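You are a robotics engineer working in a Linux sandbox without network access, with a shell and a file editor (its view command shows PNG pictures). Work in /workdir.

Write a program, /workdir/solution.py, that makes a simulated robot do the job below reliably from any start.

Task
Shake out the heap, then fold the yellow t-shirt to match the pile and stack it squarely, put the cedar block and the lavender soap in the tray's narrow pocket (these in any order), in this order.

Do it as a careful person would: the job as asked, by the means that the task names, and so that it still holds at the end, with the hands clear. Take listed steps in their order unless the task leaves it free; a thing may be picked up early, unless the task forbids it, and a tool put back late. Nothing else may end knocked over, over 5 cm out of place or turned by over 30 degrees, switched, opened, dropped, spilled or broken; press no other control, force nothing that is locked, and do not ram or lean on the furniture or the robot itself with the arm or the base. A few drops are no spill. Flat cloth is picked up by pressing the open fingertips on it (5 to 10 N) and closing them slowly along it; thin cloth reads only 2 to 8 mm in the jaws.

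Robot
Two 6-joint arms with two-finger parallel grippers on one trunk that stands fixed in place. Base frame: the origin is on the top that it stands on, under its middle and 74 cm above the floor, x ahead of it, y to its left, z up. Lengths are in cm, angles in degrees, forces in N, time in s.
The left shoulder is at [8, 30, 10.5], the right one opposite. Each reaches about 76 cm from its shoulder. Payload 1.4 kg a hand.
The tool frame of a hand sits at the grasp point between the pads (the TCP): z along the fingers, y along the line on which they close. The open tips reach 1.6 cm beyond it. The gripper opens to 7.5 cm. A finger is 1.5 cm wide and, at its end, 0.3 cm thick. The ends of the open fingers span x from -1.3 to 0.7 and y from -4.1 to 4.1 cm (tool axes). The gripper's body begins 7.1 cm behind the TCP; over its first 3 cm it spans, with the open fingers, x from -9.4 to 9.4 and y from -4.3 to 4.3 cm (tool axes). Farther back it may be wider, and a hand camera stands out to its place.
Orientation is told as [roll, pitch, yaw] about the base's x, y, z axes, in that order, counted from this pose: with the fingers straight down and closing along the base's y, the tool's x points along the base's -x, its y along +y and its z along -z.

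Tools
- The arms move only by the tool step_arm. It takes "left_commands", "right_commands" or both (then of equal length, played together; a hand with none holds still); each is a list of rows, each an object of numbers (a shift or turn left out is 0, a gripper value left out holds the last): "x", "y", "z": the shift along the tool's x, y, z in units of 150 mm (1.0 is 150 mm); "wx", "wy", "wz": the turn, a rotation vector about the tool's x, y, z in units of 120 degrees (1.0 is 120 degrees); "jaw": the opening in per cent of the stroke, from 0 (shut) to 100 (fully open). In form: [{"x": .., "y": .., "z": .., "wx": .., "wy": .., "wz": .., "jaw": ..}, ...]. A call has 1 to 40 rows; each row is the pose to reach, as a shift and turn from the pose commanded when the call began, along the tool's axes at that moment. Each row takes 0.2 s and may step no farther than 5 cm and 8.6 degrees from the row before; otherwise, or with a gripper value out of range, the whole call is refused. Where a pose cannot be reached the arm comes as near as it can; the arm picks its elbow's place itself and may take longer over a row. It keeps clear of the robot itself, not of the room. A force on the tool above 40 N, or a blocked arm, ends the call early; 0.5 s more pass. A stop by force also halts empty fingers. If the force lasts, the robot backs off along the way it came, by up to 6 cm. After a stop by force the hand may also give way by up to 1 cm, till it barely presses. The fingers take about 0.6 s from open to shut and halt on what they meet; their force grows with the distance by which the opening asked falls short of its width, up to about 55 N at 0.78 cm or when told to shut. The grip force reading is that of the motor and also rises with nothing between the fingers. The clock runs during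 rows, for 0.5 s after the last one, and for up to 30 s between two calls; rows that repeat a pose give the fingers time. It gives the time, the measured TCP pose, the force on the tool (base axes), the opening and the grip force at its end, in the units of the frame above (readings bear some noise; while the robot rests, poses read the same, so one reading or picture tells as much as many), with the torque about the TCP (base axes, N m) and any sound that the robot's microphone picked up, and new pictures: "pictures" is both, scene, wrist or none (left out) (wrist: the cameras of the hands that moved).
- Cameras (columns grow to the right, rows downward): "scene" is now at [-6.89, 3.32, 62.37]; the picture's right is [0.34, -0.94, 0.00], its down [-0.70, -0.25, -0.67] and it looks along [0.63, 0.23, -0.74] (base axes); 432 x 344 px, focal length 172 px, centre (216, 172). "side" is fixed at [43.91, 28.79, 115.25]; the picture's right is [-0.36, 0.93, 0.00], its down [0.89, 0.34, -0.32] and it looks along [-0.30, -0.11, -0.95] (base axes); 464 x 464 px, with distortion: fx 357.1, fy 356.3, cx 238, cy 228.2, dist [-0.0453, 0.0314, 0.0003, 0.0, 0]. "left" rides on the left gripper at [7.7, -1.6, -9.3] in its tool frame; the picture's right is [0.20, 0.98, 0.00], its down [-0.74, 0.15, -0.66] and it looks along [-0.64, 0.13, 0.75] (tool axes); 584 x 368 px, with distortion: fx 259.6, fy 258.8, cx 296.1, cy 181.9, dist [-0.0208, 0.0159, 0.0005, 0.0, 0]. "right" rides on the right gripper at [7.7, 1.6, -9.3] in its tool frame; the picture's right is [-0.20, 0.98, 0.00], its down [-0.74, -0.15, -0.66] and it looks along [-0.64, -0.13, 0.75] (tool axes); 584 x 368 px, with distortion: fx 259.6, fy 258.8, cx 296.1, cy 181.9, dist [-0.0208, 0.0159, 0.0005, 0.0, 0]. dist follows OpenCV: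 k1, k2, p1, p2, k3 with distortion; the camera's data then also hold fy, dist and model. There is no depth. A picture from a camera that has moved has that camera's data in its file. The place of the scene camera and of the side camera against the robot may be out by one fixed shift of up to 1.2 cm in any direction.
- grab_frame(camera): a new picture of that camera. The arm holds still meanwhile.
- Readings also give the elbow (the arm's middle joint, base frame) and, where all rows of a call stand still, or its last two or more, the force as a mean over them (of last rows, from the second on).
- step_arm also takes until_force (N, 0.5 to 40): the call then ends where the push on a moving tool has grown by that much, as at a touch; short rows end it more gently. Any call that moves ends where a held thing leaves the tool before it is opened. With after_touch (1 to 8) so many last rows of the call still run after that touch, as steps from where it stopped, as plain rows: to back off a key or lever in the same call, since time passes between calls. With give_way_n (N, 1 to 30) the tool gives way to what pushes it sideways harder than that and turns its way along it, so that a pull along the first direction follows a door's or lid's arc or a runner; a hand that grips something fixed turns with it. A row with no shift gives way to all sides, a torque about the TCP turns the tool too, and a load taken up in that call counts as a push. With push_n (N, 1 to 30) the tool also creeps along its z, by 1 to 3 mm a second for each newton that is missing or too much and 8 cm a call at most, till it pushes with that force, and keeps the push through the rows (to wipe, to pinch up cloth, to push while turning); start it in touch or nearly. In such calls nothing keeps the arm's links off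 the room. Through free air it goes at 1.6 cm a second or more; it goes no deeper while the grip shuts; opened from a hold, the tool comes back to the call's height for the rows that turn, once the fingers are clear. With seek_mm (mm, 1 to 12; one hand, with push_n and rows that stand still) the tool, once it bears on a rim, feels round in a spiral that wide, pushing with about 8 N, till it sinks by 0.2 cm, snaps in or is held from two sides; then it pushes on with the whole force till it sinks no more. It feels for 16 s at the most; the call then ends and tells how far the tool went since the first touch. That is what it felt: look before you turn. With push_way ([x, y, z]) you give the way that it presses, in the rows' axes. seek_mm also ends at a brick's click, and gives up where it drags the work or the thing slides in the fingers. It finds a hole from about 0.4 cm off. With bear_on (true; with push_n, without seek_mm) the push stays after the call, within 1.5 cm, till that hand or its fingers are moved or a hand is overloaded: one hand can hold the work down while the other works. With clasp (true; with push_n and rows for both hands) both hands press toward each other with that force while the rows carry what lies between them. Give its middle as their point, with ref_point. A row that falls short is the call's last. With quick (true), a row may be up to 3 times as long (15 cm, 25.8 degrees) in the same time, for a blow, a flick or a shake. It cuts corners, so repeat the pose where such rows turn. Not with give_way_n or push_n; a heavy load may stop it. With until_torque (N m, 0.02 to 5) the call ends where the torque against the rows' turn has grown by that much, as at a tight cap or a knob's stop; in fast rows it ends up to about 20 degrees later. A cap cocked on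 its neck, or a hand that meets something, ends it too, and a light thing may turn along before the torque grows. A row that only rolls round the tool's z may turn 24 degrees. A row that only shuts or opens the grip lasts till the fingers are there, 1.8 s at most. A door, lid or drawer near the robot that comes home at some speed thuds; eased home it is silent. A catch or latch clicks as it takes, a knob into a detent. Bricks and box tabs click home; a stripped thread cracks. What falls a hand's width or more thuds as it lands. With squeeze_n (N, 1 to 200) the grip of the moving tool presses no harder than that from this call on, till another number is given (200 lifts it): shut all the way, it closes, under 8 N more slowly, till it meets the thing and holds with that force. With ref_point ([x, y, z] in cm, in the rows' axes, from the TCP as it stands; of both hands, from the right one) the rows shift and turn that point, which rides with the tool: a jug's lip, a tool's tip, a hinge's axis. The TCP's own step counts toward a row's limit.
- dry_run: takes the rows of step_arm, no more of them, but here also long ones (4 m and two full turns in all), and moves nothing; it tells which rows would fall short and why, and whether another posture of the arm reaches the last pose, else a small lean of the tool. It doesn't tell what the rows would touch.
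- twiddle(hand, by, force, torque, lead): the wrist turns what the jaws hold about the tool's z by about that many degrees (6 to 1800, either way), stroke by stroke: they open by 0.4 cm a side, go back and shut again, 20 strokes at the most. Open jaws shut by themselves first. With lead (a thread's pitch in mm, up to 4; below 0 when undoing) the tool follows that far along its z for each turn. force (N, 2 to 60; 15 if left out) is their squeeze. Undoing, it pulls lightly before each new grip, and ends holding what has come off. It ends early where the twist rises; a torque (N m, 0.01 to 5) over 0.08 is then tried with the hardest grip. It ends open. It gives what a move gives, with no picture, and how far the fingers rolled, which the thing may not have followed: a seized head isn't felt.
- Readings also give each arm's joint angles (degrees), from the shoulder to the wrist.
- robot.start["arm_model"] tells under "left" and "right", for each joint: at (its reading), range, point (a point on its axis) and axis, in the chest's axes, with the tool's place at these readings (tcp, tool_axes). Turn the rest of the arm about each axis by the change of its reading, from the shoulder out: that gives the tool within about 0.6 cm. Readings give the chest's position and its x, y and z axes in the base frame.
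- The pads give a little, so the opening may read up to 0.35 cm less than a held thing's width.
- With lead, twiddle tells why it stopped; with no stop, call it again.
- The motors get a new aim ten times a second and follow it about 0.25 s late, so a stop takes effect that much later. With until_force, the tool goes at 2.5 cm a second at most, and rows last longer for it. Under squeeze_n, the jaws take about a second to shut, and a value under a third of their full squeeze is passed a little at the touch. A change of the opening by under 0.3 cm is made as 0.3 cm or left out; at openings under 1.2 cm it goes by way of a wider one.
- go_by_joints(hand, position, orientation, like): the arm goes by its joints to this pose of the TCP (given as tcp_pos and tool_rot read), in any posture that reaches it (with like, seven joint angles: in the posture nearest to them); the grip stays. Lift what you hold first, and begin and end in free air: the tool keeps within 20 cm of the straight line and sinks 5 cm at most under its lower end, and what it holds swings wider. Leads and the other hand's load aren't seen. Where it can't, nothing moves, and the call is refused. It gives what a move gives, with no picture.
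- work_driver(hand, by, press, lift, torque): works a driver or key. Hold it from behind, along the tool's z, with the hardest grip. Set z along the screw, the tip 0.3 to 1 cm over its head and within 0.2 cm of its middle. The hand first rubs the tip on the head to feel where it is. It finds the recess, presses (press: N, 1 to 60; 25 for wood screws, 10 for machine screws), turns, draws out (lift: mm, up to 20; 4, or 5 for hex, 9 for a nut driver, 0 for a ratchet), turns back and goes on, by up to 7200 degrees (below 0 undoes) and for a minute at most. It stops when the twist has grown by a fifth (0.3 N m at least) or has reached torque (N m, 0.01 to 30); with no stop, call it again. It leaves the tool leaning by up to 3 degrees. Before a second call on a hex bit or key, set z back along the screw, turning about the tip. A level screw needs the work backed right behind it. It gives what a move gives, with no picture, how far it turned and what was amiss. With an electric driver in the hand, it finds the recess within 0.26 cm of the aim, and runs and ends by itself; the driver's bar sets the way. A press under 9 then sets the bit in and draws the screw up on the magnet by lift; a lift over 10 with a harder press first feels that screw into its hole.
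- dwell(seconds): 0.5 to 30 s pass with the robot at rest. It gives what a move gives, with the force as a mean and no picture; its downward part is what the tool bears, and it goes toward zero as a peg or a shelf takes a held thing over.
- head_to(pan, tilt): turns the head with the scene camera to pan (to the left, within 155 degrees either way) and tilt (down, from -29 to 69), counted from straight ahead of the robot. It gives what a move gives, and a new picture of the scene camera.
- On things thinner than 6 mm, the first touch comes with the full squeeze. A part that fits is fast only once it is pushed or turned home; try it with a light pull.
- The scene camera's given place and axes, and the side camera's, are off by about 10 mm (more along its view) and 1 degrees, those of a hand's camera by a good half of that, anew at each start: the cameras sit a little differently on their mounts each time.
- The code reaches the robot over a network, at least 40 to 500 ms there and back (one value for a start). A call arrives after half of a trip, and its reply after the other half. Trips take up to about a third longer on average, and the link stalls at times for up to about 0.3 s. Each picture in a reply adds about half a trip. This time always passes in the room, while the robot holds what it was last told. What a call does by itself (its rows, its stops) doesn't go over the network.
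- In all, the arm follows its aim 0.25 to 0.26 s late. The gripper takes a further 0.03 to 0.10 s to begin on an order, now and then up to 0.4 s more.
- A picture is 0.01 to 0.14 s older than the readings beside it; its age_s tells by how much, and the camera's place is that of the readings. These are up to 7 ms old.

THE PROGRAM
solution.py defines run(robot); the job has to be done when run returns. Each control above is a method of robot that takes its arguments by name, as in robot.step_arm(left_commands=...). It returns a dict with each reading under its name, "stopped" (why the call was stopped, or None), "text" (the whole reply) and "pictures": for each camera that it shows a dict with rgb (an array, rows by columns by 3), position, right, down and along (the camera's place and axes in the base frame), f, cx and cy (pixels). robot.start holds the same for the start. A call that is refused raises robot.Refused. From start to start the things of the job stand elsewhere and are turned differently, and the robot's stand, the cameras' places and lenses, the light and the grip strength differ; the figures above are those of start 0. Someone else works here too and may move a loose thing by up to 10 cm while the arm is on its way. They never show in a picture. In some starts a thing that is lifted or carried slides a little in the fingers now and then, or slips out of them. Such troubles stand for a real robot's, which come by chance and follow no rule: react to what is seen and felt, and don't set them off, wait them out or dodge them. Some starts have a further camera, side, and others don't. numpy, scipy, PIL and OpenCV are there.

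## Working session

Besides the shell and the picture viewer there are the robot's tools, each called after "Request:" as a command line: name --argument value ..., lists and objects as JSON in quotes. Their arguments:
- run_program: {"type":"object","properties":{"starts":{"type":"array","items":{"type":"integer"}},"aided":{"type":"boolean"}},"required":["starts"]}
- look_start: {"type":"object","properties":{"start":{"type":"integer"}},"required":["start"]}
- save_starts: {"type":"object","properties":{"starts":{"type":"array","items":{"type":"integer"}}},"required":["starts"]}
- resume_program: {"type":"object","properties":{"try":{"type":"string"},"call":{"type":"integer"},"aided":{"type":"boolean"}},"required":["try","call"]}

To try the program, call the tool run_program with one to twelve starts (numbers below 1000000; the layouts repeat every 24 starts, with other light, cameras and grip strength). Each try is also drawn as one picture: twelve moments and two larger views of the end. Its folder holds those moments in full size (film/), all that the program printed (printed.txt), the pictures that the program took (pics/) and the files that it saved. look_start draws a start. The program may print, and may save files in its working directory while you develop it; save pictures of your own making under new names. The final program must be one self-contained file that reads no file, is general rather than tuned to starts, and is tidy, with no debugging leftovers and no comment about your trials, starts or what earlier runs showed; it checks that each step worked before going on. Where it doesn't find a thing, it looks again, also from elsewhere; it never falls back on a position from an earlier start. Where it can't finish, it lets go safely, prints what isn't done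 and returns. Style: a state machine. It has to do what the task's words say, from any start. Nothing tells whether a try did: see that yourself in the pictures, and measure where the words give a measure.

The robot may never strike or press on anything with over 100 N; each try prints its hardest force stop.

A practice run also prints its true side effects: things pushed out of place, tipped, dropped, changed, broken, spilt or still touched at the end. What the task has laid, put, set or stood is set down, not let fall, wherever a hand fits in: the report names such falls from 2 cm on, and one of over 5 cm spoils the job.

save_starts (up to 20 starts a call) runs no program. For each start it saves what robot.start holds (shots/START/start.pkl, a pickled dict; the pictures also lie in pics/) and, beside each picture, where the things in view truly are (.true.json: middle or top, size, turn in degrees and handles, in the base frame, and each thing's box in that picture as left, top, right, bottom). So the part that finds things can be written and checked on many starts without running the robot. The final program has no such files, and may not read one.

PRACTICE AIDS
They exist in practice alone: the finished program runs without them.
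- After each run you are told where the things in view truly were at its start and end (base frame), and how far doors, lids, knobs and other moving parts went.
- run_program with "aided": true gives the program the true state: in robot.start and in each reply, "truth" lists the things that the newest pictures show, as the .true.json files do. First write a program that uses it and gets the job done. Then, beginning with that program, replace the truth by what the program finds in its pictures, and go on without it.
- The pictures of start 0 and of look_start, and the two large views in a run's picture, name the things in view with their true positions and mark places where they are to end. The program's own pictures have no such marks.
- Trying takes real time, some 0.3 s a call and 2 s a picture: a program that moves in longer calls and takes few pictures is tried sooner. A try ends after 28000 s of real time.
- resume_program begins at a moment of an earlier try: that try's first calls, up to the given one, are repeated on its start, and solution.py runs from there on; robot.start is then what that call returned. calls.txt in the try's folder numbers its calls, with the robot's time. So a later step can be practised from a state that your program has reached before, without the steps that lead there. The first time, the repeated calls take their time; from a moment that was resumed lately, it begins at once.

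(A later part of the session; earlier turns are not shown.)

View /workdir/out/a.png

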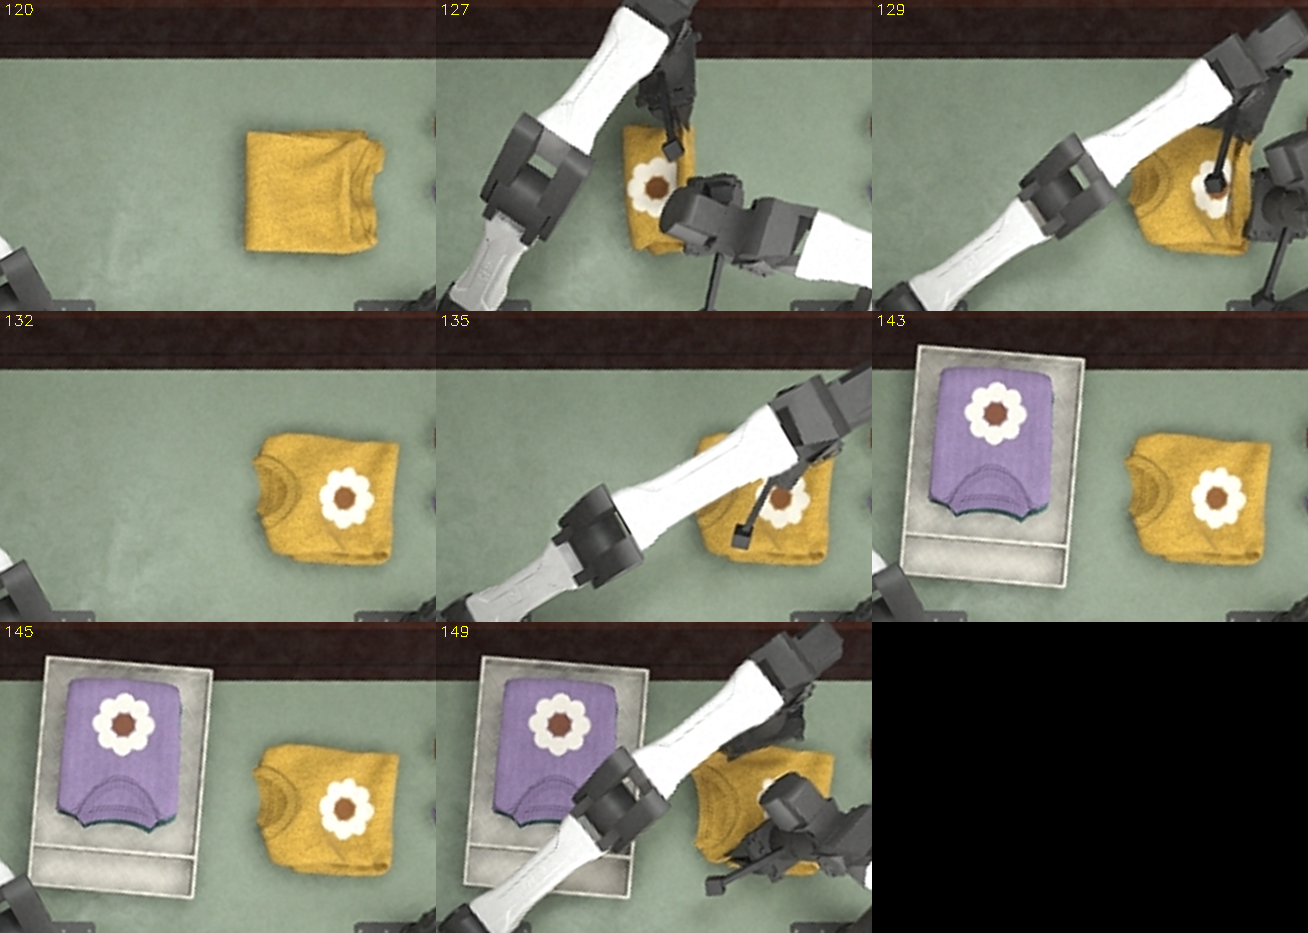

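```bash
cd /workdir && cat src/e_job.py
```

```text
# ---------------------------------------------------------------- the job

WATCH, TRAY_WATCH = (0, 56), (52, 46)                   # head pan and tilt for the work area and the tray's place
ASIDE = {hand: pose((24, 42 * SIDE[hand]), 15) for hand in HANDS}
PRESS = 0.7                                             # a TCP aim this low presses the tips on the table
GRASP = 1.9                                             # TCP height for the block and the soap
TRAY, RIM, FLOOR = vec(35.0, 25.5), 2.6, 0.4            # the tray's length and width, its rim's and floor's height
TRAY_LINES = (-17.2, -11.2, 17.2), (-12.45, 12.45)      # its rims and the divider, from its middle
POCKET = -14.2                                          # the narrow pocket, along the tray from its middle
PILE, PILE_TOP = vec(22.9, 18.9), 4.7
STRIP = vec(17, 18.0)                                   # the near hem corner's place for the last fold
TRAY_NEAR = vec(30, 17)                                 # the tray's place while the shirt is stacked
HANDOVER = vec(28, 4)                                   # where both hands reach the table at ease
V = {}

# Two hands only a folded shirt's width apart must splay to keep their wrists and cameras clear of each other.
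# Share of the way, height, then yaw, pitch and roll of the left and of the right hand.
HALF_FOLD = ((0.0, PRESS, (8, -20, 0), (15, 28, 0)),
             (0.0, 3, (8, -20, -10), (12, 28, 20)),
             (0.12, 9, (0, -10, -25), (5, 28, 15)),
             (0.48, 15, (0, -12, -30), (0, 26, 8)),
             (0.85, 10, (-12, 0, -30), (-3, 23, 8)),
             (1.0, 3.9, (-20, 8, -30), (-8, 11, 4)))
# The same for turning the folded shirt over, with y in place of the share.
TURN_OVER = ((-3, PRESS, (10, -25, -8), (22, 24, 0)),
             (5, 3.5, (3, -20, -12), (10, 27, 8)),
             (14, 7.5, (0, -12, -20), (5, 28, 15)),
             (16, 11, (0, -10, -25), (5, 28, 15)),
             (8, 12, (0, -12, -30), (0, 26, 10)),
             (-2, 11, (0, -12, -30), (0, 26, 8)),
             (-14, 8, (-12, 0, -30), (-3, 23, 8)),
             (-22, 4.2, (-20, 8, -30), (-8, 11, 4)))
BY_SIDES = {"take": ((-70, 10, -15), (-55, -5, 15)), "hang": ((-70, 25, -15), (-55, 5, 15)),
            "far": ((-70, 20, -15), (-55, 35, 15)), "lay": ((-70, 5, -15), (-55, 0, 15))}


def closing_yaw(direction, near):
    """The yaw closest to `near` at which the fingers close along this direction."""
    return near + wrapped(bearing(direction) + 90 - near, 180)


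def leaning(upright, towards, angle):
    """The pose with the fingers pointing that far towards a direction."""
    return upright + angle * vec(0, 0, 0, 0, heading(upright[3]) @ towards, heading(upright[3] + 90) @ towards)


def shifted(poses, x=0.0, y=0.0, z=0.0):
    return {hand: one + (x, y, z, 0, 0, 0) for hand, one in poses.items()}


def abreast(middle, z, direction, span, splay):
    """Both hands' poses on a line of this direction, the left one ahead on it."""
    return {hand: by_tips(hand, pose(middle + SIDE[hand] * span / 2 * heading(direction), z, direction + yaw, pitch, roll))
            for hand, (yaw, pitch, roll) in zip(HANDS, splay)}


def end_places(points, out, way, inset):
    """Where the left and the right hand find a folded shirt's left (1) or right (-1) end, so far in from its sides."""
    across, along = points @ out, way * points @ left_of(out)
    sides = np.quantile(across[np.abs(along - along.max() + 5) < 3], (0.995, 0.005)) - vec(inset, -inset)
    return [side * out + way * along[np.abs(across - side) < 0.6].max() * left_of(out) for side in sides]


def arc(starts, ends, rise=0.8):
    """The way on which held points turn over a fold line to these poses."""
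    way = []
    for angle in np.linspace(0, np.pi, 7)[1:]:
        way.append({hand: starts[hand] + (ends[hand] - starts[hand]) * (1 - np.cos(angle)) / 2 for hand in ends})
        for hand, end in ends.items():
            radius = np.linalg.norm((end - starts[hand])[:2]) / 2
            way[-1][hand][2] = 2.2 + (end[2] - 2.2) * angle / np.pi + rise * radius * np.sin(angle)
    return way


class Job:
    def __init__(self, robot):
        self.robot, self.arms = robot, Arms(robot)
        self.size = PILE
        self.body = 31.3
        self.head, self.home, self.stowed = None, None, []

    # ---- looking

    def look(self, head=WATCH):
        """The newest picture from the head, turned this way."""
        if head != self.head:
            self.arms.call("head_to", pan=head[0], tilt=head[1])
        elif "scene" not in self.arms.reading["pictures"]:
            self.arms.call("grab_frame", camera="scene")
        self.head = head
        return self.arms.reading["pictures"]["scene"]

    def view(self, z=0.5):
        return Plan(Picture(self.look(), self.mount), (-4, max(self.front + 1.5, 50)), (self.right, 48), z, self.tint)

    def tray_view(self):
        """The tray's place at the far left, with the left arm swung out of the way."""
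        self.move("left").travel({"left": pose((27, -10), 16, -30)}).wait(1).play()
        return Plan(Picture(self.look(TRAY_WATCH), self.mount), (-12, self.front + 4), (26, 84), RIM, self.tint)

    def shirt(self, z=0.5):
        plan = self.view(z)
        parts = plan.blobs(plan.opened((plan.likeness("shirt") > 0.5) & (plan.x < self.front + 1.5), 0.3), 40)
        if not parts:
            raise Trouble("the shirt is not in view")
        return plan, ndimage.binary_fill_holes(parts[0])

    def find_tray(self, plan, guess=None):
        if guess is None:
            like = plan.likeness("pile", 30)
            parts = plan.blobs(plan.closed(plan.opened(like > 0.5, 0.8), 3), 150)
            if not parts:
                raise Trouble("the pile is not in view")
            guess = plan.points(parts[0]).mean(0) - (4.5, 1)
        tray = plan.frame(TRAY_LINES, guess, 0, 5, 14)
        if tray.contrast < 0.06:
            raise Trouble("the tray is not in view")
        return tray

    def find_pile(self, plan, tray):
        """The pile's place from its sides and its folded end; the collar's end is not straight."""
        pile = plan.box(plan.likeness("pile", 30), tray.middle + 4.2 * heading(tray.yaw), tray.yaw, PILE - (2, 1), (3.4, 3.9), 2.5, 4, 1.5)
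        return pile._replace(middle=pile.middle + (pile.size[0] / 2 - 11.1) * heading(pile.yaw))

    def packet(self):
        """The points of the shirt once it is folded in half, and the direction across it."""
        plan, mask = self.shirt(1.5)
        points = plan.points(mask)
        x, y = points.mean(0)
        fold = side_line(points, vec(0, 1), -x + vec(-7, 7))[0]
        far, near = (side_line(points, vec(way, 0), way * y + vec(-7, 7))[0] for way in (1, -1))
        return points, unit(far - near - left_of(fold))

    def find(self, name):
        """The middle of the block or the soap on the table, and the yaw of its length."""
        plan = self.view(1.0)
        table = (plan.x < self.front - 0.3) & (plan.y > self.right + 0.3) & (np.hypot(plan.x, plan.y) > 6)
        found = small_things(plan, name, table)
        if not found or found[0][0] > 2.6:
            raise Trouble("the %s is not in view" % name)
        return found[0][1:]

    # ---- moving

    def move(self, *hands):
        return Motion(self.arms, hands or HANDS)

    def aside(self, motion):
        """Ends the motion with its hands out of the head camera's way."""
        hands = list(motion.rows)
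        if not motion.travel({hand: ASIDE[hand] for hand in hands}).wait(1).play("scene"):
            self.retreat(hands)
        for hand in self.arms.unsure & set(hands):
            self.arms.settle(hand)

    def retreat(self, hands):
        """From anywhere to the side: one hand after the other, the farther one first."""
        for hand in sorted(hands, key=lambda hand: -self.arms.pose[hand][0]):
            x, y, z = self.arms.pose[hand][:3]
            self.move(hand).by(x=2, z=max(11 - z, 2)).play()
            if SIDE[hand] * y < 15:
                self.move(hand).by(x=max(22 - x, 0), y=SIDE[hand] * 15 - y).play()
            if not self.move(hand).travel({hand: ASIDE[hand]}).play():
                self.arms.pose[hand] = ASIDE[hand]
            self.arms.settle(hand)

    def first_reachable(self, hand, poses):
        for end in poses:
            low = np.array([end, end + (0, 0, 2.5, 0, 0, 0)])
            way = [np.r_[max(end[0], 26), end[1], 12, end[3:]], np.r_[end[:2], 11, end[3:]], end]
            if joint_margin(hand, low[:, :3], plain_axes(low)).min() > 3 and self.arms.can_reach({hand: way}):
                return end
        raise Trouble("the %s hand finds no way to its place" % hand)

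    def grip_pose(self, hand, place, direction, near):
        pitches = (0, 10, 20, 30) if place[0] > 20 else (0, -15, -30, 10, 20)
        return self.first_reachable(hand, [pose(place, PRESS, closing_yaw(direction, near) + turn, pitch)
                                           for turn in (0, 20, -20, 40, -40, 60, -60, 180, -180) for pitch in pitches])

    def pinch(self, grips, gap=4.0, height=8.0, first=None):
        motion = self.move(*grips).jaw(gap)
        if first:
            motion.travel(first)
        motion.travel(shifted(grips, z=height)).wait(1).to(shifted(grips, z=2.8)).to(shifted(grips, z=1.3))
        if not motion.to(grips).wait(2).shut(4).play():
            raise Trouble("the hands did not get to the shirt")
        if min(self.arms.opening(hand) for hand in grips) < 0.08:
            raise Trouble("the fingers caught no cloth")

    def let_go(self, *hands, gap=3.0):
        self.aside(self.move(*hands).jaw(gap).wait(4).by(z=3, speed=12).by(z=7))

    def carry(self, motion, pictures=None):
        if not motion.play(pictures, slack=3):
            raise Trouble("a hand fell short of its way")
        if min(self.arms.opening(hand) for hand in motion.rows) < 0.05:
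            raise Trouble("the shirt slipped from the fingers")

    def shake(self, motion):
        for _ in range(2):
            motion.by(z=-11, speed=60).wait(1).by(z=11, speed=60).wait(1)
        return motion

    def follow(self, way, speed=16):
        motion = self.move(*way[0])
        for poses in way:
            motion.to(poses, speed)
        self.carry(motion.wait(1), V.get("snap"))

    def take(self, hand, name, by_ends=False, pitches=(0, -15, 15, 30)):
        """Picks up a small thing; gives the angle from the hand's yaw to the thing's length."""
        place, along = self.find(name)
        yaws = [wrapped(along + turn) for turn in ((90, -90) if by_ends else (0, 180, 90, -90))]
        yaws = sorted(yaws, key=lambda yaw: abs(yaw) + 50 * (yaws.index(yaw) > 1))
        grip = self.first_reachable(hand, [pose(place, GRASP, yaw + off, pitch) for off in (0, 20, -20, 30, -30)
                                           for pitch in pitches for yaw in yaws])
        angle = wrapped(along - grip[3], 180)
        self.move(hand).jaw(7.5).travel({hand: grip + (0, 0, 9, 0, 0, 0)}).wait(1).play("wrist")
        picture, window = Picture(self.arms.reading["pictures"][hand]), [(middle - 9, middle + 9) for middle in place]
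        plan = Plan(picture, *window, 1.0, Plan(picture, *window, 1.0).greenest())
        seen = small_things(plan, name, plan.seen)
        print("take", name, place.round(1), along, [(round(a, 1), b.round(1), c) for a, b, c in seen[:2]])
        if not seen or np.linalg.norm(seen[0][1] - place) > 2.5 or abs(wrapped(seen[0][2] - along, 180)) > 25:
            raise Trouble("the %s is no longer where it was" % name)
        self.move(hand).to({hand: grip + (0, 0, 3, 0, 0, 0)}).to({hand: grip}, 10).wait(1).jaw(0).wait(6).play(squeeze_n=V.get("squeeze", 35))
        if abs(self.arms.opening(hand) - THINGS[name][int(abs(angle) < 45)]) > 0.6:
            raise Trouble("the fingers missed the %s" % name)
        return angle

    def bring(self, hand, way, speed=20):
        """Carries the held thing through these poses."""
        held, motion = self.arms.opening(hand), self.move(hand)
        for one in way:
            motion.to({hand: one}, speed)
        if not motion.wait(2).play() or self.arms.opening(hand) < held - 1:
            raise Trouble("a thing slipped from the %s hand" % hand)

    def put(self, hand, place, yaws):
        """Carries the held thing low over the table and sets it down."""
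        start, low = self.arms.pose[hand], vec(0, 0, 2.8, 0, 0, 0)
        end = self.first_reachable(hand, [pose(place, GRASP, yaw, start[4]) for yaw in yaws])
        self.bring(hand, [start + low, end + low, end + low / 3, end])
        self.let_go(hand, gap=min(self.arms.opening(hand) + 2, 7.5))

    def slide_tray(self, tray, places, yaw):
        """Takes the tray by the rim of its right side and slides its middle through these places."""
        handle = lambda middle, turn, out=0.0: pose(middle + 1.5 * heading(turn) - (TRAY[1] / 2 - 0.25 + out) * heading(turn + 90), 2.4, turn)
        wide = handle(tray.middle, tray.yaw, 0.7)
        self.move("left").jaw(4.2).travel({"left": wide + (0, 0, 11, 0, 0, 0)}).wait(1).to({"left": wide}, 15).wait(2).play()
        if self.arms.measured("left")[0][2] > 3.6:
            raise Trouble("the fingers did not get round the tray's rim")
        self.move("left").jaw(0).to({"left": handle(tray.middle, tray.yaw)}).wait(5).play(squeeze_n=200)
        if not 0.2 < self.arms.opening("left") < 1.0:
            raise Trouble("the fingers missed the tray's rim")
        motion = self.move("left")
        for place in places:
            motion.to({"left": handle(place, yaw)}, 12)
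        goal = motion.pose["left"]
        motion.wait(2).play()
        lag = goal[:2] - self.arms.measured("left")[0][:2]
        if np.linalg.norm(lag) < 3:
            self.move("left").by(*lag, speed=6).wait(2).to({"left": goal}).play()
        self.move("left").jaw(3).wait(4).by(z=11).play()

    # ---- states

    def survey(self):
        self.move().by(z=4).to(ASIDE, 50).play()
        for hand in HANDS:
            self.arms.settle(hand)
        self.mount, self.tint, self.front, self.right = calibrate(self.look())
        return V.get("state", "clear_area")

    def clear_area(self):
        y = max(self.right + 4.5, -35)
        for name, x in (("block", min(self.front - 4, 36)), ("soap", 26)):
            if self.find(name)[0][1] > -30:
                self.take("right", name)
                self.put("right", (x, y), (0, 45, 90, -45))
        self.move("right").wait(1).play("scene", squeeze_n=200)
        return "shake_out"

    def shake_out(self):
        plan, mask = self.shirt()
        tips = opposite_tips(resampled(plan.outline(mask)), plan.eye)
        across = unit(tips[0][0] - tips[1][0])
        grips = {}
        for hand, (tip, outward, _) in zip(HANDS, tips):
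            outward = unit(outward + SIDE[hand] * across)
            grips[hand] = self.grip_pose(hand, tip - 1.4 * outward, outward, 20 * -SIDE[hand])
        self.pinch(grips, height=11)
        both = lambda x, z, span: {hand: pose((x, 5 + SIDE[hand] * span / 2), z, -SIDE[hand] * 30) for hand in HANDS}
        hem = min(self.front - 5, 37)
        self.carry(self.shake(self.move().by(z=10).to(both(self.front + 2, 36, 44), 35)))
        self.carry(self.move().to(both(self.front, 27, 44)).to(both(hem - V.get("trail", 15), 26, 43))
                   .to({"left": pose((21, 23), 5, 0), "right": pose((max(hem - 22, 16), -17), 6, 10)}))
        self.move().jaw(4, ["left"]).wait(4).by(z=3).to({"left": pose((22, 24), 15), "right": pose((19, -23), 8, 10)}).play()
        self.aside(self.move("left"))
        return "spread"

    def spread(self):
        plan, mask = self.shirt()
        ring = resampled(plan.outline(mask))
        corner, outward, _ = max(corners(ring), key=lambda c: c[0] @ heading(-30))
        turn, near, left_yaw = {"diag": (0, 45, 45), "y": (-45, 0, 55), "x": (45, -70, -10)}[V.get("hem", "diag")]
        grip = self.grip_pose("left", corner - 1.7 * outward, heading(bearing(outward) + turn), near)
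        print("corner", corner, bearing(outward), grip)
        self.pinch({"left": grip}, first={"left": pose((34, 20), 14, grip[3] / 2)})
        right_yaw, lead, span = V.get("y2", 70), V.get("lead", 9), V.get("span", 30.5)
        both = lambda x, z, ahead, above: {"left": pose((x, span - 11.5), z, left_yaw), "right": pose((x - ahead, -11.5), z + above, right_yaw)}
        out = self.front + 4
        self.carry(self.shake(self.move().by(z=10).to(both(out, 28, 0, lead), 35)))
        self.carry(self.move().to(both(out, 8, 0, lead)).to(both(out - 8, 6, lead - 1, 2))
                   .to(both(23, 4, lead, 0)).to(both(18, 2.6, lead, 0)).wait(1), "scene")
        return "fold_near"

    def fold_near(self):
        flap, starts, ends = (self.body - self.size[1]) / 2, dict(self.arms.pose), {}
        for hand, beyond in zip(HANDS, (-1.2, V.get("lead", 9) - 1.2)):
            end = pose(starts[hand][:2] + (2 * (flap + beyond) - V.get("bend", 0.5), 0), 2.7, starts[hand][3])
            ends[hand] = leaning(end, vec(-1, 0), V.get("tilt", 20))
        self.follow(arc(starts, ends))
        self.let_go()
        return "draw_in"

    def drag(self, way, x):
        """Takes the near (-1) or far (1) folded edge by its ends and draws it square to this x."""
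        plan, mask = self.shirt()
        points = plan.points(mask)
        normal, edge = side_line(points, vec(way, 0), sorted(way * (points[:, 1].mean() + vec(-14, 14))))
        along, inset = way * left_of(normal), V.get("band", 2.0)
        band = points[np.abs(points @ normal - edge + inset) < 0.6] @ along
        grips, ends = {}, {}
        for hand, end in zip(HANDS, (band.max() - 1.3, band.min() + 1.3)):
            grips[hand] = pose((edge - inset) * normal + end * along, PRESS, closing_yaw(along, 0))
            ends[hand] = pose((x - way * inset, STRIP[1] + end - band.max()), 2.6)
        print("drag", grips, ends)
        self.pinch(grips)
        self.carry(self.move().by(z=2.2).to(ends, 15).wait(1))
        self.let_go()

    def draw_in(self):
        self.drag(-1, np.clip(self.front - 36, 11.5, STRIP[0]))
        return "fold_far"

    def draw_out(self):
        self.drag(1, STRIP[0] + self.size[1])
        return "fold_half"

    def fold_far(self):
        plan, mask = self.shirt()
        points, ring = plan.points(mask), resampled(plan.outline(mask))
        normal, edge = side_line(points, vec(-1, 0), (-16, 14))
        out, along = -normal, -left_of(normal)
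        line = self.size[1] - edge
        hem = ring[(ring @ (out + along)).argmax()]
        cuff = ring[(ring @ (out - 0.4 * along)).argmax()]
        grips, ends = {}, {}
        for hand, tip in zip(HANDS, (hem, cuff)):
            if V.get("far", "x") == "x":
                place = tip - V.get("deep", 0.7) * out - SIDE[hand] * 1.3 * along
                yaw = closing_yaw(out, -90 * SIDE[hand])
            else:
                place = tip - 1.2 * out - SIDE[hand] * 1.0 * along
                yaw = closing_yaw(along, 0)
            place = place - max(0, place[0] - self.front + 2.2) * out
            grips[hand] = pose(place, PRESS, yaw)
            end = pose(place - (2 * (place @ out - line) - V.get("bend", 0.5)) * out, 3.0, yaw)
            ends[hand] = leaning(end, out, V.get("tilt", 20))
        self.pinch(grips)
        self.follow(arc(grips, ends))
        self.let_go()
        return "draw_out"

    def fold_half(self):
        plan, mask = self.shirt(1.0)
        points = plan.points(mask)
        near, far = side_line(points, vec(-1, 0), (-14, 16))[0], side_line(points, vec(1, 0), (-16, 14))[0]
        out = unit(far - near)
        along = left_of(out)
        collar, hem = np.quantile(points @ along, (0.002, 0.998))
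        sides = lambda low, high: np.quantile(points[(points @ along > low) & (points @ along < high)] @ out, (0.995, 0.005))
        drift = sides(collar + 5, collar + 12).mean() - sides(hem - 5, hem).mean()
        line, ear = collar + V.get("length", 23.2) - 0.7, 2.6
        starts, ends = {}, {}
        for hand, side in zip(HANDS, sides(hem - 5, hem)):
            across = side - SIDE[hand] * 1.5
            reach = (points[np.abs(points @ out - across) < 0.6] @ along).max()
            starts[hand] = across * out + (reach - 0.9) * along
            ends[hand] = (across + drift) * out + (2 * line - reach + ear + V.get("bulge", 1.0)) * along
        way = [{hand: by_tips(hand, pose(starts[hand] + share * (ends[hand] - starts[hand]), z, bearing(out) + yaw, pitch, roll))
                for hand, (yaw, pitch, roll) in zip(HANDS, angles)} for share, z, *angles in HALF_FOLD]
        print("half", collar, hem, drift, starts, ends)
        self.pinch({"right": way[0]["right"]}, gap=3.6, height=6)
        self.carry(self.move("right").to(way[1]))
        self.pinch({"left": way[0]["left"]}, gap=3.6, height=6, first={"left": way[0]["left"] + (3, 12, 11, 0, 0, 0)})
        self.follow(way[1:], 20)
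        self.release_flip()
        return "turn_over"

    def release_flip(self):
        """Lets go at the end of a flip to the right, brushing the pinched edge flat."""
        self.move().jaw(2.5).wait(3).by(y=-2.3, speed=10).by(x=0.5, z=4, speed=12).play()
        self.aside(self.move().to({"left": pose((38, 2), 15, -10, 0, -10), "right": pose((21, -23), 13, 0, 10)}))

    def turn_over(self):
        """Rolls the shirt over by its last fold. Its loose end stays on the table, so that nothing swings open."""
        points, out = self.packet()
        far, near = end_places(points, out, 1, 1.6)
        span, held = np.linalg.norm(far - near), (far + near) / 2 - V.get("bite", 0.8) * left_of(out)
        print("over", far, near, bearing(out))
        grips = abreast(held, PRESS, bearing(out), span, TURN_OVER[0][2:])
        self.pinch(grips, V.get("gap1", 3.6), 7, {"left": grips["left"] + (5, 10, 13, 0, 0, 0), "right": grips["right"] + (5, -10, 10, 0, 0, 0)})
        way = [abreast(vec(STRIP[0] + self.size[1] / 2, y), z, 0, span, splay) for y, z, *splay in TURN_OVER[1:]]
        if V.get("snap"):
            self.follow(way[:5], 16)
        self.follow(way[5:] if V.get("snap") else way, 16)
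        self.release_flip()
        return V.get("next", "fetch_tray")

    def fetch_tray(self):
        self.home = self.find_tray(self.tray_view())
        print("far", self.home)
        lane = max(self.home.middle[0], TRAY_NEAR[0])
        self.slide_tray(self.home, [vec(lane, self.home.middle[1]), vec(lane, TRAY_NEAR[1] + 4), TRAY_NEAR], 0)
        self.aside(self.move("left"))
        return "stack"

    def stack(self):
        plan = self.view(RIM)
        self.tray = self.find_tray(plan, TRAY_NEAR)
        pile = self.pile = self.find_pile(plan, self.tray)
        print("mid", pile, self.tray)
        points, out = self.packet()
        along, turn = left_of(out), bearing(out)
        collar, fold = np.quantile(points @ along, (0.998, 0.002))
        line = collar - V.get("deep2", 4.8)
        sides = np.quantile(points[np.abs(points @ along - line) < 1] @ out, (0.005, 0.995))
        held, span, hang = line * along + sides.mean() * out, np.ptp(sides) - 2 * V.get("in2", 1.0), line - fold
        print("packet", collar - fold, sides, held, turn, hang)
        grips = abreast(held, V.get("press2", 0.9), turn, span, V.get("take", BY_SIDES["take"]))
        motion = self.move().jaw(V.get("gap", 5.0)).travel(shifted(grips, z=9)).wait(1).to(shifted(grips, z=4)).to(grips, 6).wait(2)
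        motion.play("wrist")
        self.move().shut(4).play("wrist")
        if min(self.arms.opening(hand) for hand in HANDS) < 0.48:
            self.carry(self.move().by(z=5).wait(1), "both")
            return None
        high, end = PILE_TOP + TIPS + hang, (collar - fold) / 2 - hang
        over = lambda s, z, splay: abreast(pile.middle + s * heading(pile.yaw), z, pile.yaw + 90, span, BY_SIDES[splay])
        self.follow([abreast(held - along, 9, turn, span, BY_SIDES["take"]), abreast(held - 4 * along, 16, 8, span, BY_SIDES["hang"]),
                     abreast(vec(28, -7), high, 28, span, BY_SIDES["hang"]), abreast(vec(37, 5), high + 1, 62, span, BY_SIDES["hang"]),
                     over(11.5, high + 0.5, "far")], 16)
        self.follow([over(10, high - 2.5, "far"), over(6.5, high - 4, "far"), over(end + 5, 12.5, "lay"),
                     over(end + 1.5, 9.2, "lay"), over(end, 8.0, "lay")], 12)
        motion = self.move().jaw(3).wait(4)
        motion.to({hand: motion.pose[hand] + (0, SIDE[hand] * V.get("push", 1.5), 1, 0, 0, 0) for hand in HANDS}, 6).by(z=6)
        self.aside(motion)
        return V.get("after", "return_tray")

    def return_tray(self):
        tray = self.find_tray(self.view(RIM), self.tray.middle)
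        lane = max(self.home.middle[0], TRAY_NEAR[0])
        self.slide_tray(tray, [vec(lane, tray.middle[1] + 4), vec(lane, self.home.middle[1]), self.home.middle], self.home.yaw)
        self.tray = self.find_tray(self.tray_view(), self.home.middle)
        print("back", tray, self.tray)
        self.aside(self.move("left"))
        return "stow"

    def stow(self):
        waiting = [name for name in THINGS if name not in self.stowed]
        if not waiting:
            return None
        name = waiting[0]
        place, along = self.find(name)
        if place[1] < HANDOVER[1] - 10:
            angle = self.take("right", name)
            self.put("right", HANDOVER, [wrapped(90 - angle - 30, 180) + 30])
            return "stow"
        lean = 15
        self.take("left", name, by_ends=True, pitches=(lean,))
        onward, start = heading(self.tray.yaw), self.arms.pose["left"]
        floor = self.arms.measured("left")[0][2] + FLOOR
        pocket = self.tray.middle + POCKET * onward
        spot = pocket + (4 - 8 * len(self.stowed)) * left_of(onward)
        at = lambda place, lift, turn=0: pose(place, GRASP + lift, self.tray.yaw + turn, lean)
        self.bring("left", [start + (0, 0, 2.8, 0, 0, 0), at((29, min(self.tray.middle[1] - 22, 30)), 2.8, -35),
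                            at((28, min(self.tray.middle[1] - 16, 36)), 8.4, -35), at((23, 44), 8.4, -25), at(spot, 8.4), at(spot, 4.5)])
        self.arms.call("grab_frame", camera="left")
        for shift in (0, 1.2, -1.2):
            self.bring("left", [at(spot + shift * onward, 4), at(spot + shift * onward, FLOOR - 0.1)], 8)
            if self.arms.measured("left")[0][2] < floor + 0.9:
                break
        self.move("left").jaw(self.arms.opening("left") + 1.5).wait(4).by(z=4, speed=10).by(z=7).play("wrist")
        self.aside(self.move("left"))
        self.stowed.append(name)
        return "stow"


def run(robot):
    job, state = Job(robot), "survey"
    while state:
        state = getattr(job, state)()
```

```bash
cd /workdir && cat src/a_head.py src/d_move.py && ls runs/028_start196 runs/028_start196/pics && cat runs/028_start196/calls.txt | tail -50
```

```text
"""Shake out and fold the yellow t-shirt, stack it on the pile, then stow the block and the soap.

Lengths are in cm and angles in degrees, in the robot's base frame.
"""
from collections import namedtuple

import cv2
import numpy as np
from scipy import ndimage
from scipy.optimize import least_squares
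from scipy.spatial.transform import Rotation, Slerp

HANDS = ("left", "right")
SIDE = {"left": 1, "right": -1}
THINGS = {"block": (5.0, 3.2, 2.0), "soap": (5.6, 3.4, 2.0)}    # length, width and height


class Trouble(Exception):
    """A step did not give the result that the next one needs."""


def vec(*values):
    return np.array(values, float)


def unit(v):
    return np.asarray(v, float) / (np.linalg.norm(v) + 1e-9)


def bearing(v):
    return float(np.degrees(np.arctan2(v[1], v[0])))


def heading(angle):
    return vec(np.cos(np.radians(angle)), np.sin(np.radians(angle)))


def left_of(v):
    return vec(-v[1], v[0])


def wrapped(angle, period=360):
    return (angle + period / 2) % period - period / 2


# ---------------------------------------------------------------- arms
# A pose is (x, y, z, yaw, pitch, roll). With pitch the fingers point ahead along the yaw's heading and
# both tips stay level; with roll they point to the left of it, along the line on which they close.

DOWN = np.diag([-1.0, 1, -1])
SHOULDER = {hand: vec(6, 30 * SIDE[hand], 10.5) for hand in HANDS}
UPPER_ARM, FOREARM, WRIST, HAND, CRANK = 26.4, 25.22, 7.4, 16.63, 4.4
JOINT_RANGE = vec(-148, -88, 10, -74, 2, -118), vec(173, 118, 161, 101.7, 178, 118)
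TIPS = 1.6                                              # how far the fingertips reach beyond the TCP


def pose(place, z, yaw=0.0, pitch=0.0, roll=0.0):
    return vec(place[0], place[1], z, yaw, pitch, roll)


def posture(hand, place, axes):
    """The six joint angles, in radians, that bring the tool to a place with these axes."""
    x, z = axes[..., 0], axes[..., 2]
    wrist = place - CRANK * x - HAND * z - SHOULDER[hand]
    swing = np.arctan2(wrist[..., 1], wrist[..., 0])
    cos, sin = np.cos(swing), np.sin(swing)
    dip = wrapped(np.arctan2(z[..., 0] * cos + z[..., 1] * sin, z[..., 2]) - np.pi / 2, 2 * np.pi) + np.pi / 2
    out, up = np.hypot(wrist[..., 0], wrist[..., 1]) - 2 - WRIST * np.sin(dip), wrist[..., 2] - WRIST * np.cos(dip)
    elbow = np.arccos(np.clip((out ** 2 + up ** 2 - UPPER_ARM ** 2 - FOREARM ** 2) / (2 * UPPER_ARM * FOREARM), -1, 1))
    lift = np.arctan2(out, up) - np.arctan2(FOREARM * np.sin(elbow), UPPER_ARM + FOREARM * np.cos(elbow))
    aside = np.pi / 2 + np.arcsin(np.clip(z[..., 1] * cos - z[..., 0] * sin, -1, 1))
    unrolled = np.stack([cos * np.cos(dip), sin * np.cos(dip), -np.sin(dip)], -1)
    roll = np.arctan2((x * np.cross(z, unrolled)).sum(-1), (x * unrolled).sum(-1))
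    return np.stack([swing, lift, elbow, dip - lift - elbow, aside, roll], -1)


def joint_margin(hand, place, axes):
    """By how many degrees the arm's joints stay inside their range; negative where it cannot reach."""
    joints = np.degrees(posture(hand, place, axes)) * (-SIDE[hand], 1, 1, 1, 1, 1)
    return np.minimum(joints - JOINT_RANGE[0], JOINT_RANGE[1] - joints).min(-1)


def plain_axes(poses):
    return Rotation.from_euler("ZYX", np.asarray(poses)[..., 3:] * (1, -1, 1), degrees=True).as_matrix() @ DOWN


def tool_axes(hand, poses):
    """The tool's axes for each pose, leaning away from the shoulder as far as reaching it takes."""
    away = poses[:, :2] - SHOULDER[hand][:2]
    pivot = np.c_[away[:, 1], -away[:, 0], np.zeros(len(poses))] / np.linalg.norm(away, axis=1)[:, None]
    upright, leans = plain_axes(poses), np.radians(np.arange(0, 110, 3.0))
    trials = Rotation.from_rotvec((pivot[:, None] * leans[:, None]).reshape(-1, 3)).as_matrix()
    spare = joint_margin(hand, poses[:, None, :3], trials.reshape(len(poses), -1, 3, 3) @ upright[:, None]) - 3
    first = np.where((spare >= 0).any(1), (spare >= 0).argmax(1), spare.argmax(1))
    rows, before = np.arange(len(poses)), np.maximum(first - 1, 0)
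    back = np.clip(spare[rows, first] / (spare[rows, first] - spare[rows, before] + 1e-9), 0, 1)
    lean = leans[first] - back * (leans[first] - leans[before])
    return Rotation.from_rotvec(pivot * lean[:, None]).as_matrix() @ upright


def by_tips(hand, wanted):
    """The pose that brings the fingertips, rather than the TCP, over the wanted place."""
    return wanted - np.r_[TIPS * tool_axes(hand, wanted[None])[0, :2, 2], 0, 0, 0, 0]


def row_between(start, end):
    shift = start[1].T @ (end[0] - start[0]) / 15
    turn = np.degrees(Rotation.from_matrix(start[1].T @ end[1]).as_rotvec()) / 120
    return dict(zip(("x", "y", "z", "wx", "wy", "wz"), map(float, np.r_[shift, turn])))


class Arms:
    """Keeps track of what each hand was last told, since all rows count from that."""

    def __init__(self, robot):
        self.robot, self.reading = robot, robot.start
        self.aim = {hand: self.measured(hand) for hand in HANDS}
        self.pose = {hand: self.measured_pose(hand) for hand in HANDS}
        self.unsure = set(HANDS)

    def measured(self, hand):
        axes = Rotation.from_euler("xyz", self.reading[hand + "_tool_rot"], degrees=True).as_matrix() @ DOWN
        return np.array(self.reading[hand + "_tcp_pos"], float), axes

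    def measured_pose(self, hand):
        roll, pitch, yaw = self.reading[hand + "_tool_rot"]
        return np.r_[self.reading[hand + "_tcp_pos"], yaw, -pitch, roll]

    def opening(self, hand):
        return self.reading[hand + "_opening"]

    def call(self, name, **arguments):
        self.reading = {**self.reading, "stopped": None, **getattr(self.robot, name)(**arguments)}
        return self.reading

    def step(self, rows, **options):
        """Plays one call of (place, axes, jaw) rows for each hand; tells whether it ran to its end."""
        commands = {hand + "_commands": [dict(row_between(self.aim[hand], row), **row[2]) for row in rows[hand]]
                    for hand in rows}
        reply = self.call("step_arm", **commands, **options)
        whole = not reply["stopped"] and "out of reach" not in reply["text"]
        for hand in rows:
            self.aim[hand] = rows[hand][-1][:2] if whole else self.measured(hand)
            if not whole:
                self.pose[hand] = self.measured_pose(hand)
                self.unsure.add(hand)
        return whole

    def settle(self, hand):
        """In free air: sets the hand's aim outright, after a call has left it in doubt."""
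        axes = tool_axes(hand, self.pose[hand][None])[0]
        angles = Rotation.from_matrix(axes @ DOWN).as_euler("xyz", degrees=True)
        reply = self.call("go_by_joints", hand=hand, position=self.pose[hand][:3].tolist(), orientation=angles.tolist())
        if reply["stopped"]:
            self.aim[hand], self.pose[hand] = self.measured(hand), self.measured_pose(hand)
            raise Trouble("the %s arm was stopped" % hand)
        self.aim[hand] = self.pose[hand][:3].copy(), axes
        self.unsure.discard(hand)

    def can_reach(self, ways):
        """Whether the hands can pass through these poses without meeting the robot."""
        commands = {hand + "_commands": [row_between(self.aim[hand], row) for row in
                                         zip(np.array(way)[:, :3], tool_axes(hand, np.array(way)))]
                    for hand, way in ways.items()}
        return "fall short" not in self.robot.dry_run(**commands)["text"]


class Motion:
    """A way for one or both hands, built leg by leg and then played."""

    def __init__(self, arms, hands):
        self.arms, self.grip, self.quick = arms, {hand: {} for hand in hands}, False
        self.pose = {hand: arms.pose[hand] for hand in hands}
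        self.last = {hand: arms.aim[hand] for hand in hands}
        self.rows = {hand: [] for hand in hands}

    def jaw(self, cm, hands=HANDS):
        self.grip.update({hand: {"jaw": float(np.clip(cm / 0.075, 0, 100))} for hand in self.grip if hand in hands})
        return self

    def to(self, poses, speed=24):
        """On to these poses, at so many cm a second at the most."""
        step, turn = speed / 5, np.radians(8.3 if speed < 25 else min(speed / 2.5, 24))
        self.quick |= speed >= 25
        places, turns, effort = {}, {}, 1e-6
        for hand in self.rows:
            way = np.linspace(self.pose[hand], poses.get(hand, self.pose[hand]), 25)
            places[hand] = np.vstack([self.last[hand][0], way[1:, :3]])
            turns[hand] = Rotation.from_matrix(np.concatenate([[self.last[hand][1]], tool_axes(hand, way[1:])]))
            effort = np.maximum(effort, np.linalg.norm(np.diff(places[hand], axis=0), axis=1) / step)
            effort = np.maximum(effort, (turns[hand][:-1].inv() * turns[hand][1:]).magnitude() / turn)
            self.pose[hand] = way[-1]
        run = np.r_[0, np.cumsum(effort)]
        marks = np.linspace(0, run[-1], int(np.ceil(run[-1])) + 1)[1:]
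        for hand in self.rows:
            stops = np.stack([np.interp(marks, run, places[hand][:, i]) for i in range(3)], -1)
            self.rows[hand] += [(*row, self.grip[hand]) for row in zip(stops, Slerp(run, turns[hand])(marks).as_matrix())]
            self.last[hand] = self.rows[hand][-1][:2]
        return self

    def travel(self, poses):
        """On through free air, giving the arms' own shoulders a wide berth."""
        bends = {}
        for hand, end in poses.items():
            start = self.pose[hand]
            share = (SHOULDER[hand][1] - start[1]) / (end[1] - start[1] + 1e-9)
            bend = start + share * (end - start)
            if 0 < share < 1 and bend[0] < 25:
                bends[hand] = np.r_[25, bend[1], max(bend[2], 11), bend[3:]]
        if bends:
            self.to({hand: bends.get(hand, (self.pose[hand] + end) / 2) for hand, end in poses.items()}, 50)
        return self.to(poses, 50)

    def by(self, x=0.0, y=0.0, z=0.0, speed=24):
        return self.to({hand: self.pose[hand] + (x, y, z, 0, 0, 0) for hand in self.rows}, speed)

    def wait(self, rows):
        """Rows that all but stand still, so that each takes its usual time whatever the fingers do."""
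        for hand, (place, axes) in self.last.items():
            self.rows[hand] += [(place + (0, 0, 0.06 * (i % 2)), axes, self.grip[hand]) for i in range(rows - 1, -1, -1)]
        return self

    def shut(self, rows):
        """Fingers that rub on cloth close slowly, and stay where they are when the call ends."""
        for hand, (place, axes) in self.jaw(0).last.items():
            self.rows[hand].append((place, axes, self.grip[hand]))
        return self.wait(rows)

    def play(self, pictures=None, slack=0.0, **options):
        """Tells whether the hands got to the end, or were held up within the slack of it."""
        count = len(next(iter(self.rows.values())))
        if self.quick:
            options["quick"] = True
        self.arms.pose.update(self.pose)
        for first in range(0, count, 40):
            if pictures and first + 40 >= count:
                options["pictures"] = pictures
            if not self.arms.step({hand: rows[first:first + 40] for hand, rows in self.rows.items()}, **options):
                return all(np.linalg.norm((self.arms.pose[hand] - self.pose[hand])[:3]) < slack for hand in self.rows)
        return True
runs/028_start196:
calls.txt
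film
film.png
log.txt
pics
printed.txt
solution.py

runs/028_start196/pics:
120_side.json
120_side.png
124_scene.json
124_scene.png
126_scene.json
126_scene.png
127_side.json
127_side.png
128_scene.json
128_scene.png
129_side.json
129_side.png
131_scene.json
131_scene.png
132_side.json
132_side.png
134_scene.json
134_scene.png
135_side.json
135_side.png
142_scene.json
142_scene.png
143_side.json
143_side.png
144_scene.json
144_scene.png
145_side.json
145_side.png
146_left.json
146_left.png
146_right.json
146_right.png
147_left.json
147_left.png
147_right.json
147_right.png
148_left.json
148_left.png
148_right.json
148_right.png
148_scene.json
148_scene.png
149_side.json
149_side.png
70 159.1 s step_arm
71 159.4 s grab_frame
72 161.4 s step_arm
73 162.4 s go_by_joints
74 163.4 s go_by_joints
75 164.7 s head_to
76 169.2 s step_arm
77 171.0 s step_arm
78 174.4 s step_arm
79 174.8 s grab_frame
80 176.9 s step_arm
81 177.9 s go_by_joints
82 178.8 s go_by_joints
83 180.1 s head_to
84 186.3 s step_arm
85 187.7 s step_arm
86 196.3 s step_arm
87 200.4 s step_arm
88 200.8 s grab_frame
89 203.5 s step_arm
90 206.7 s step_arm
91 207.0 s grab_frame
92 209.0 s step_arm
93 210.0 s go_by_joints
94 211.0 s go_by_joints
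95 212.2 s head_to
96 221.7 s step_arm
97 225.9 s step_arm
98 226.3 s grab_frame
99 228.8 s step_arm
100 229.2 s grab_frame
101 231.8 s step_arm
102 235.1 s step_arm
103 235.5 s grab_frame
104 238.1 s step_arm
105 240.0 s head_to
106 240.4 s grab_frame
107 244.2 s step_arm
108 246.2 s step_arm
109 251.6 s step_arm
110 253.4 s step_arm
111 255.8 s step_arm
112 257.5 s step_arm
113 257.9 s grab_frame
114 259.9 s head_to
115 260.3 s grab_frame
116 264.4 s step_arm
117 267.9 s step_arm
118 269.5 s step_arm
119 270.2 s grab_frame
```

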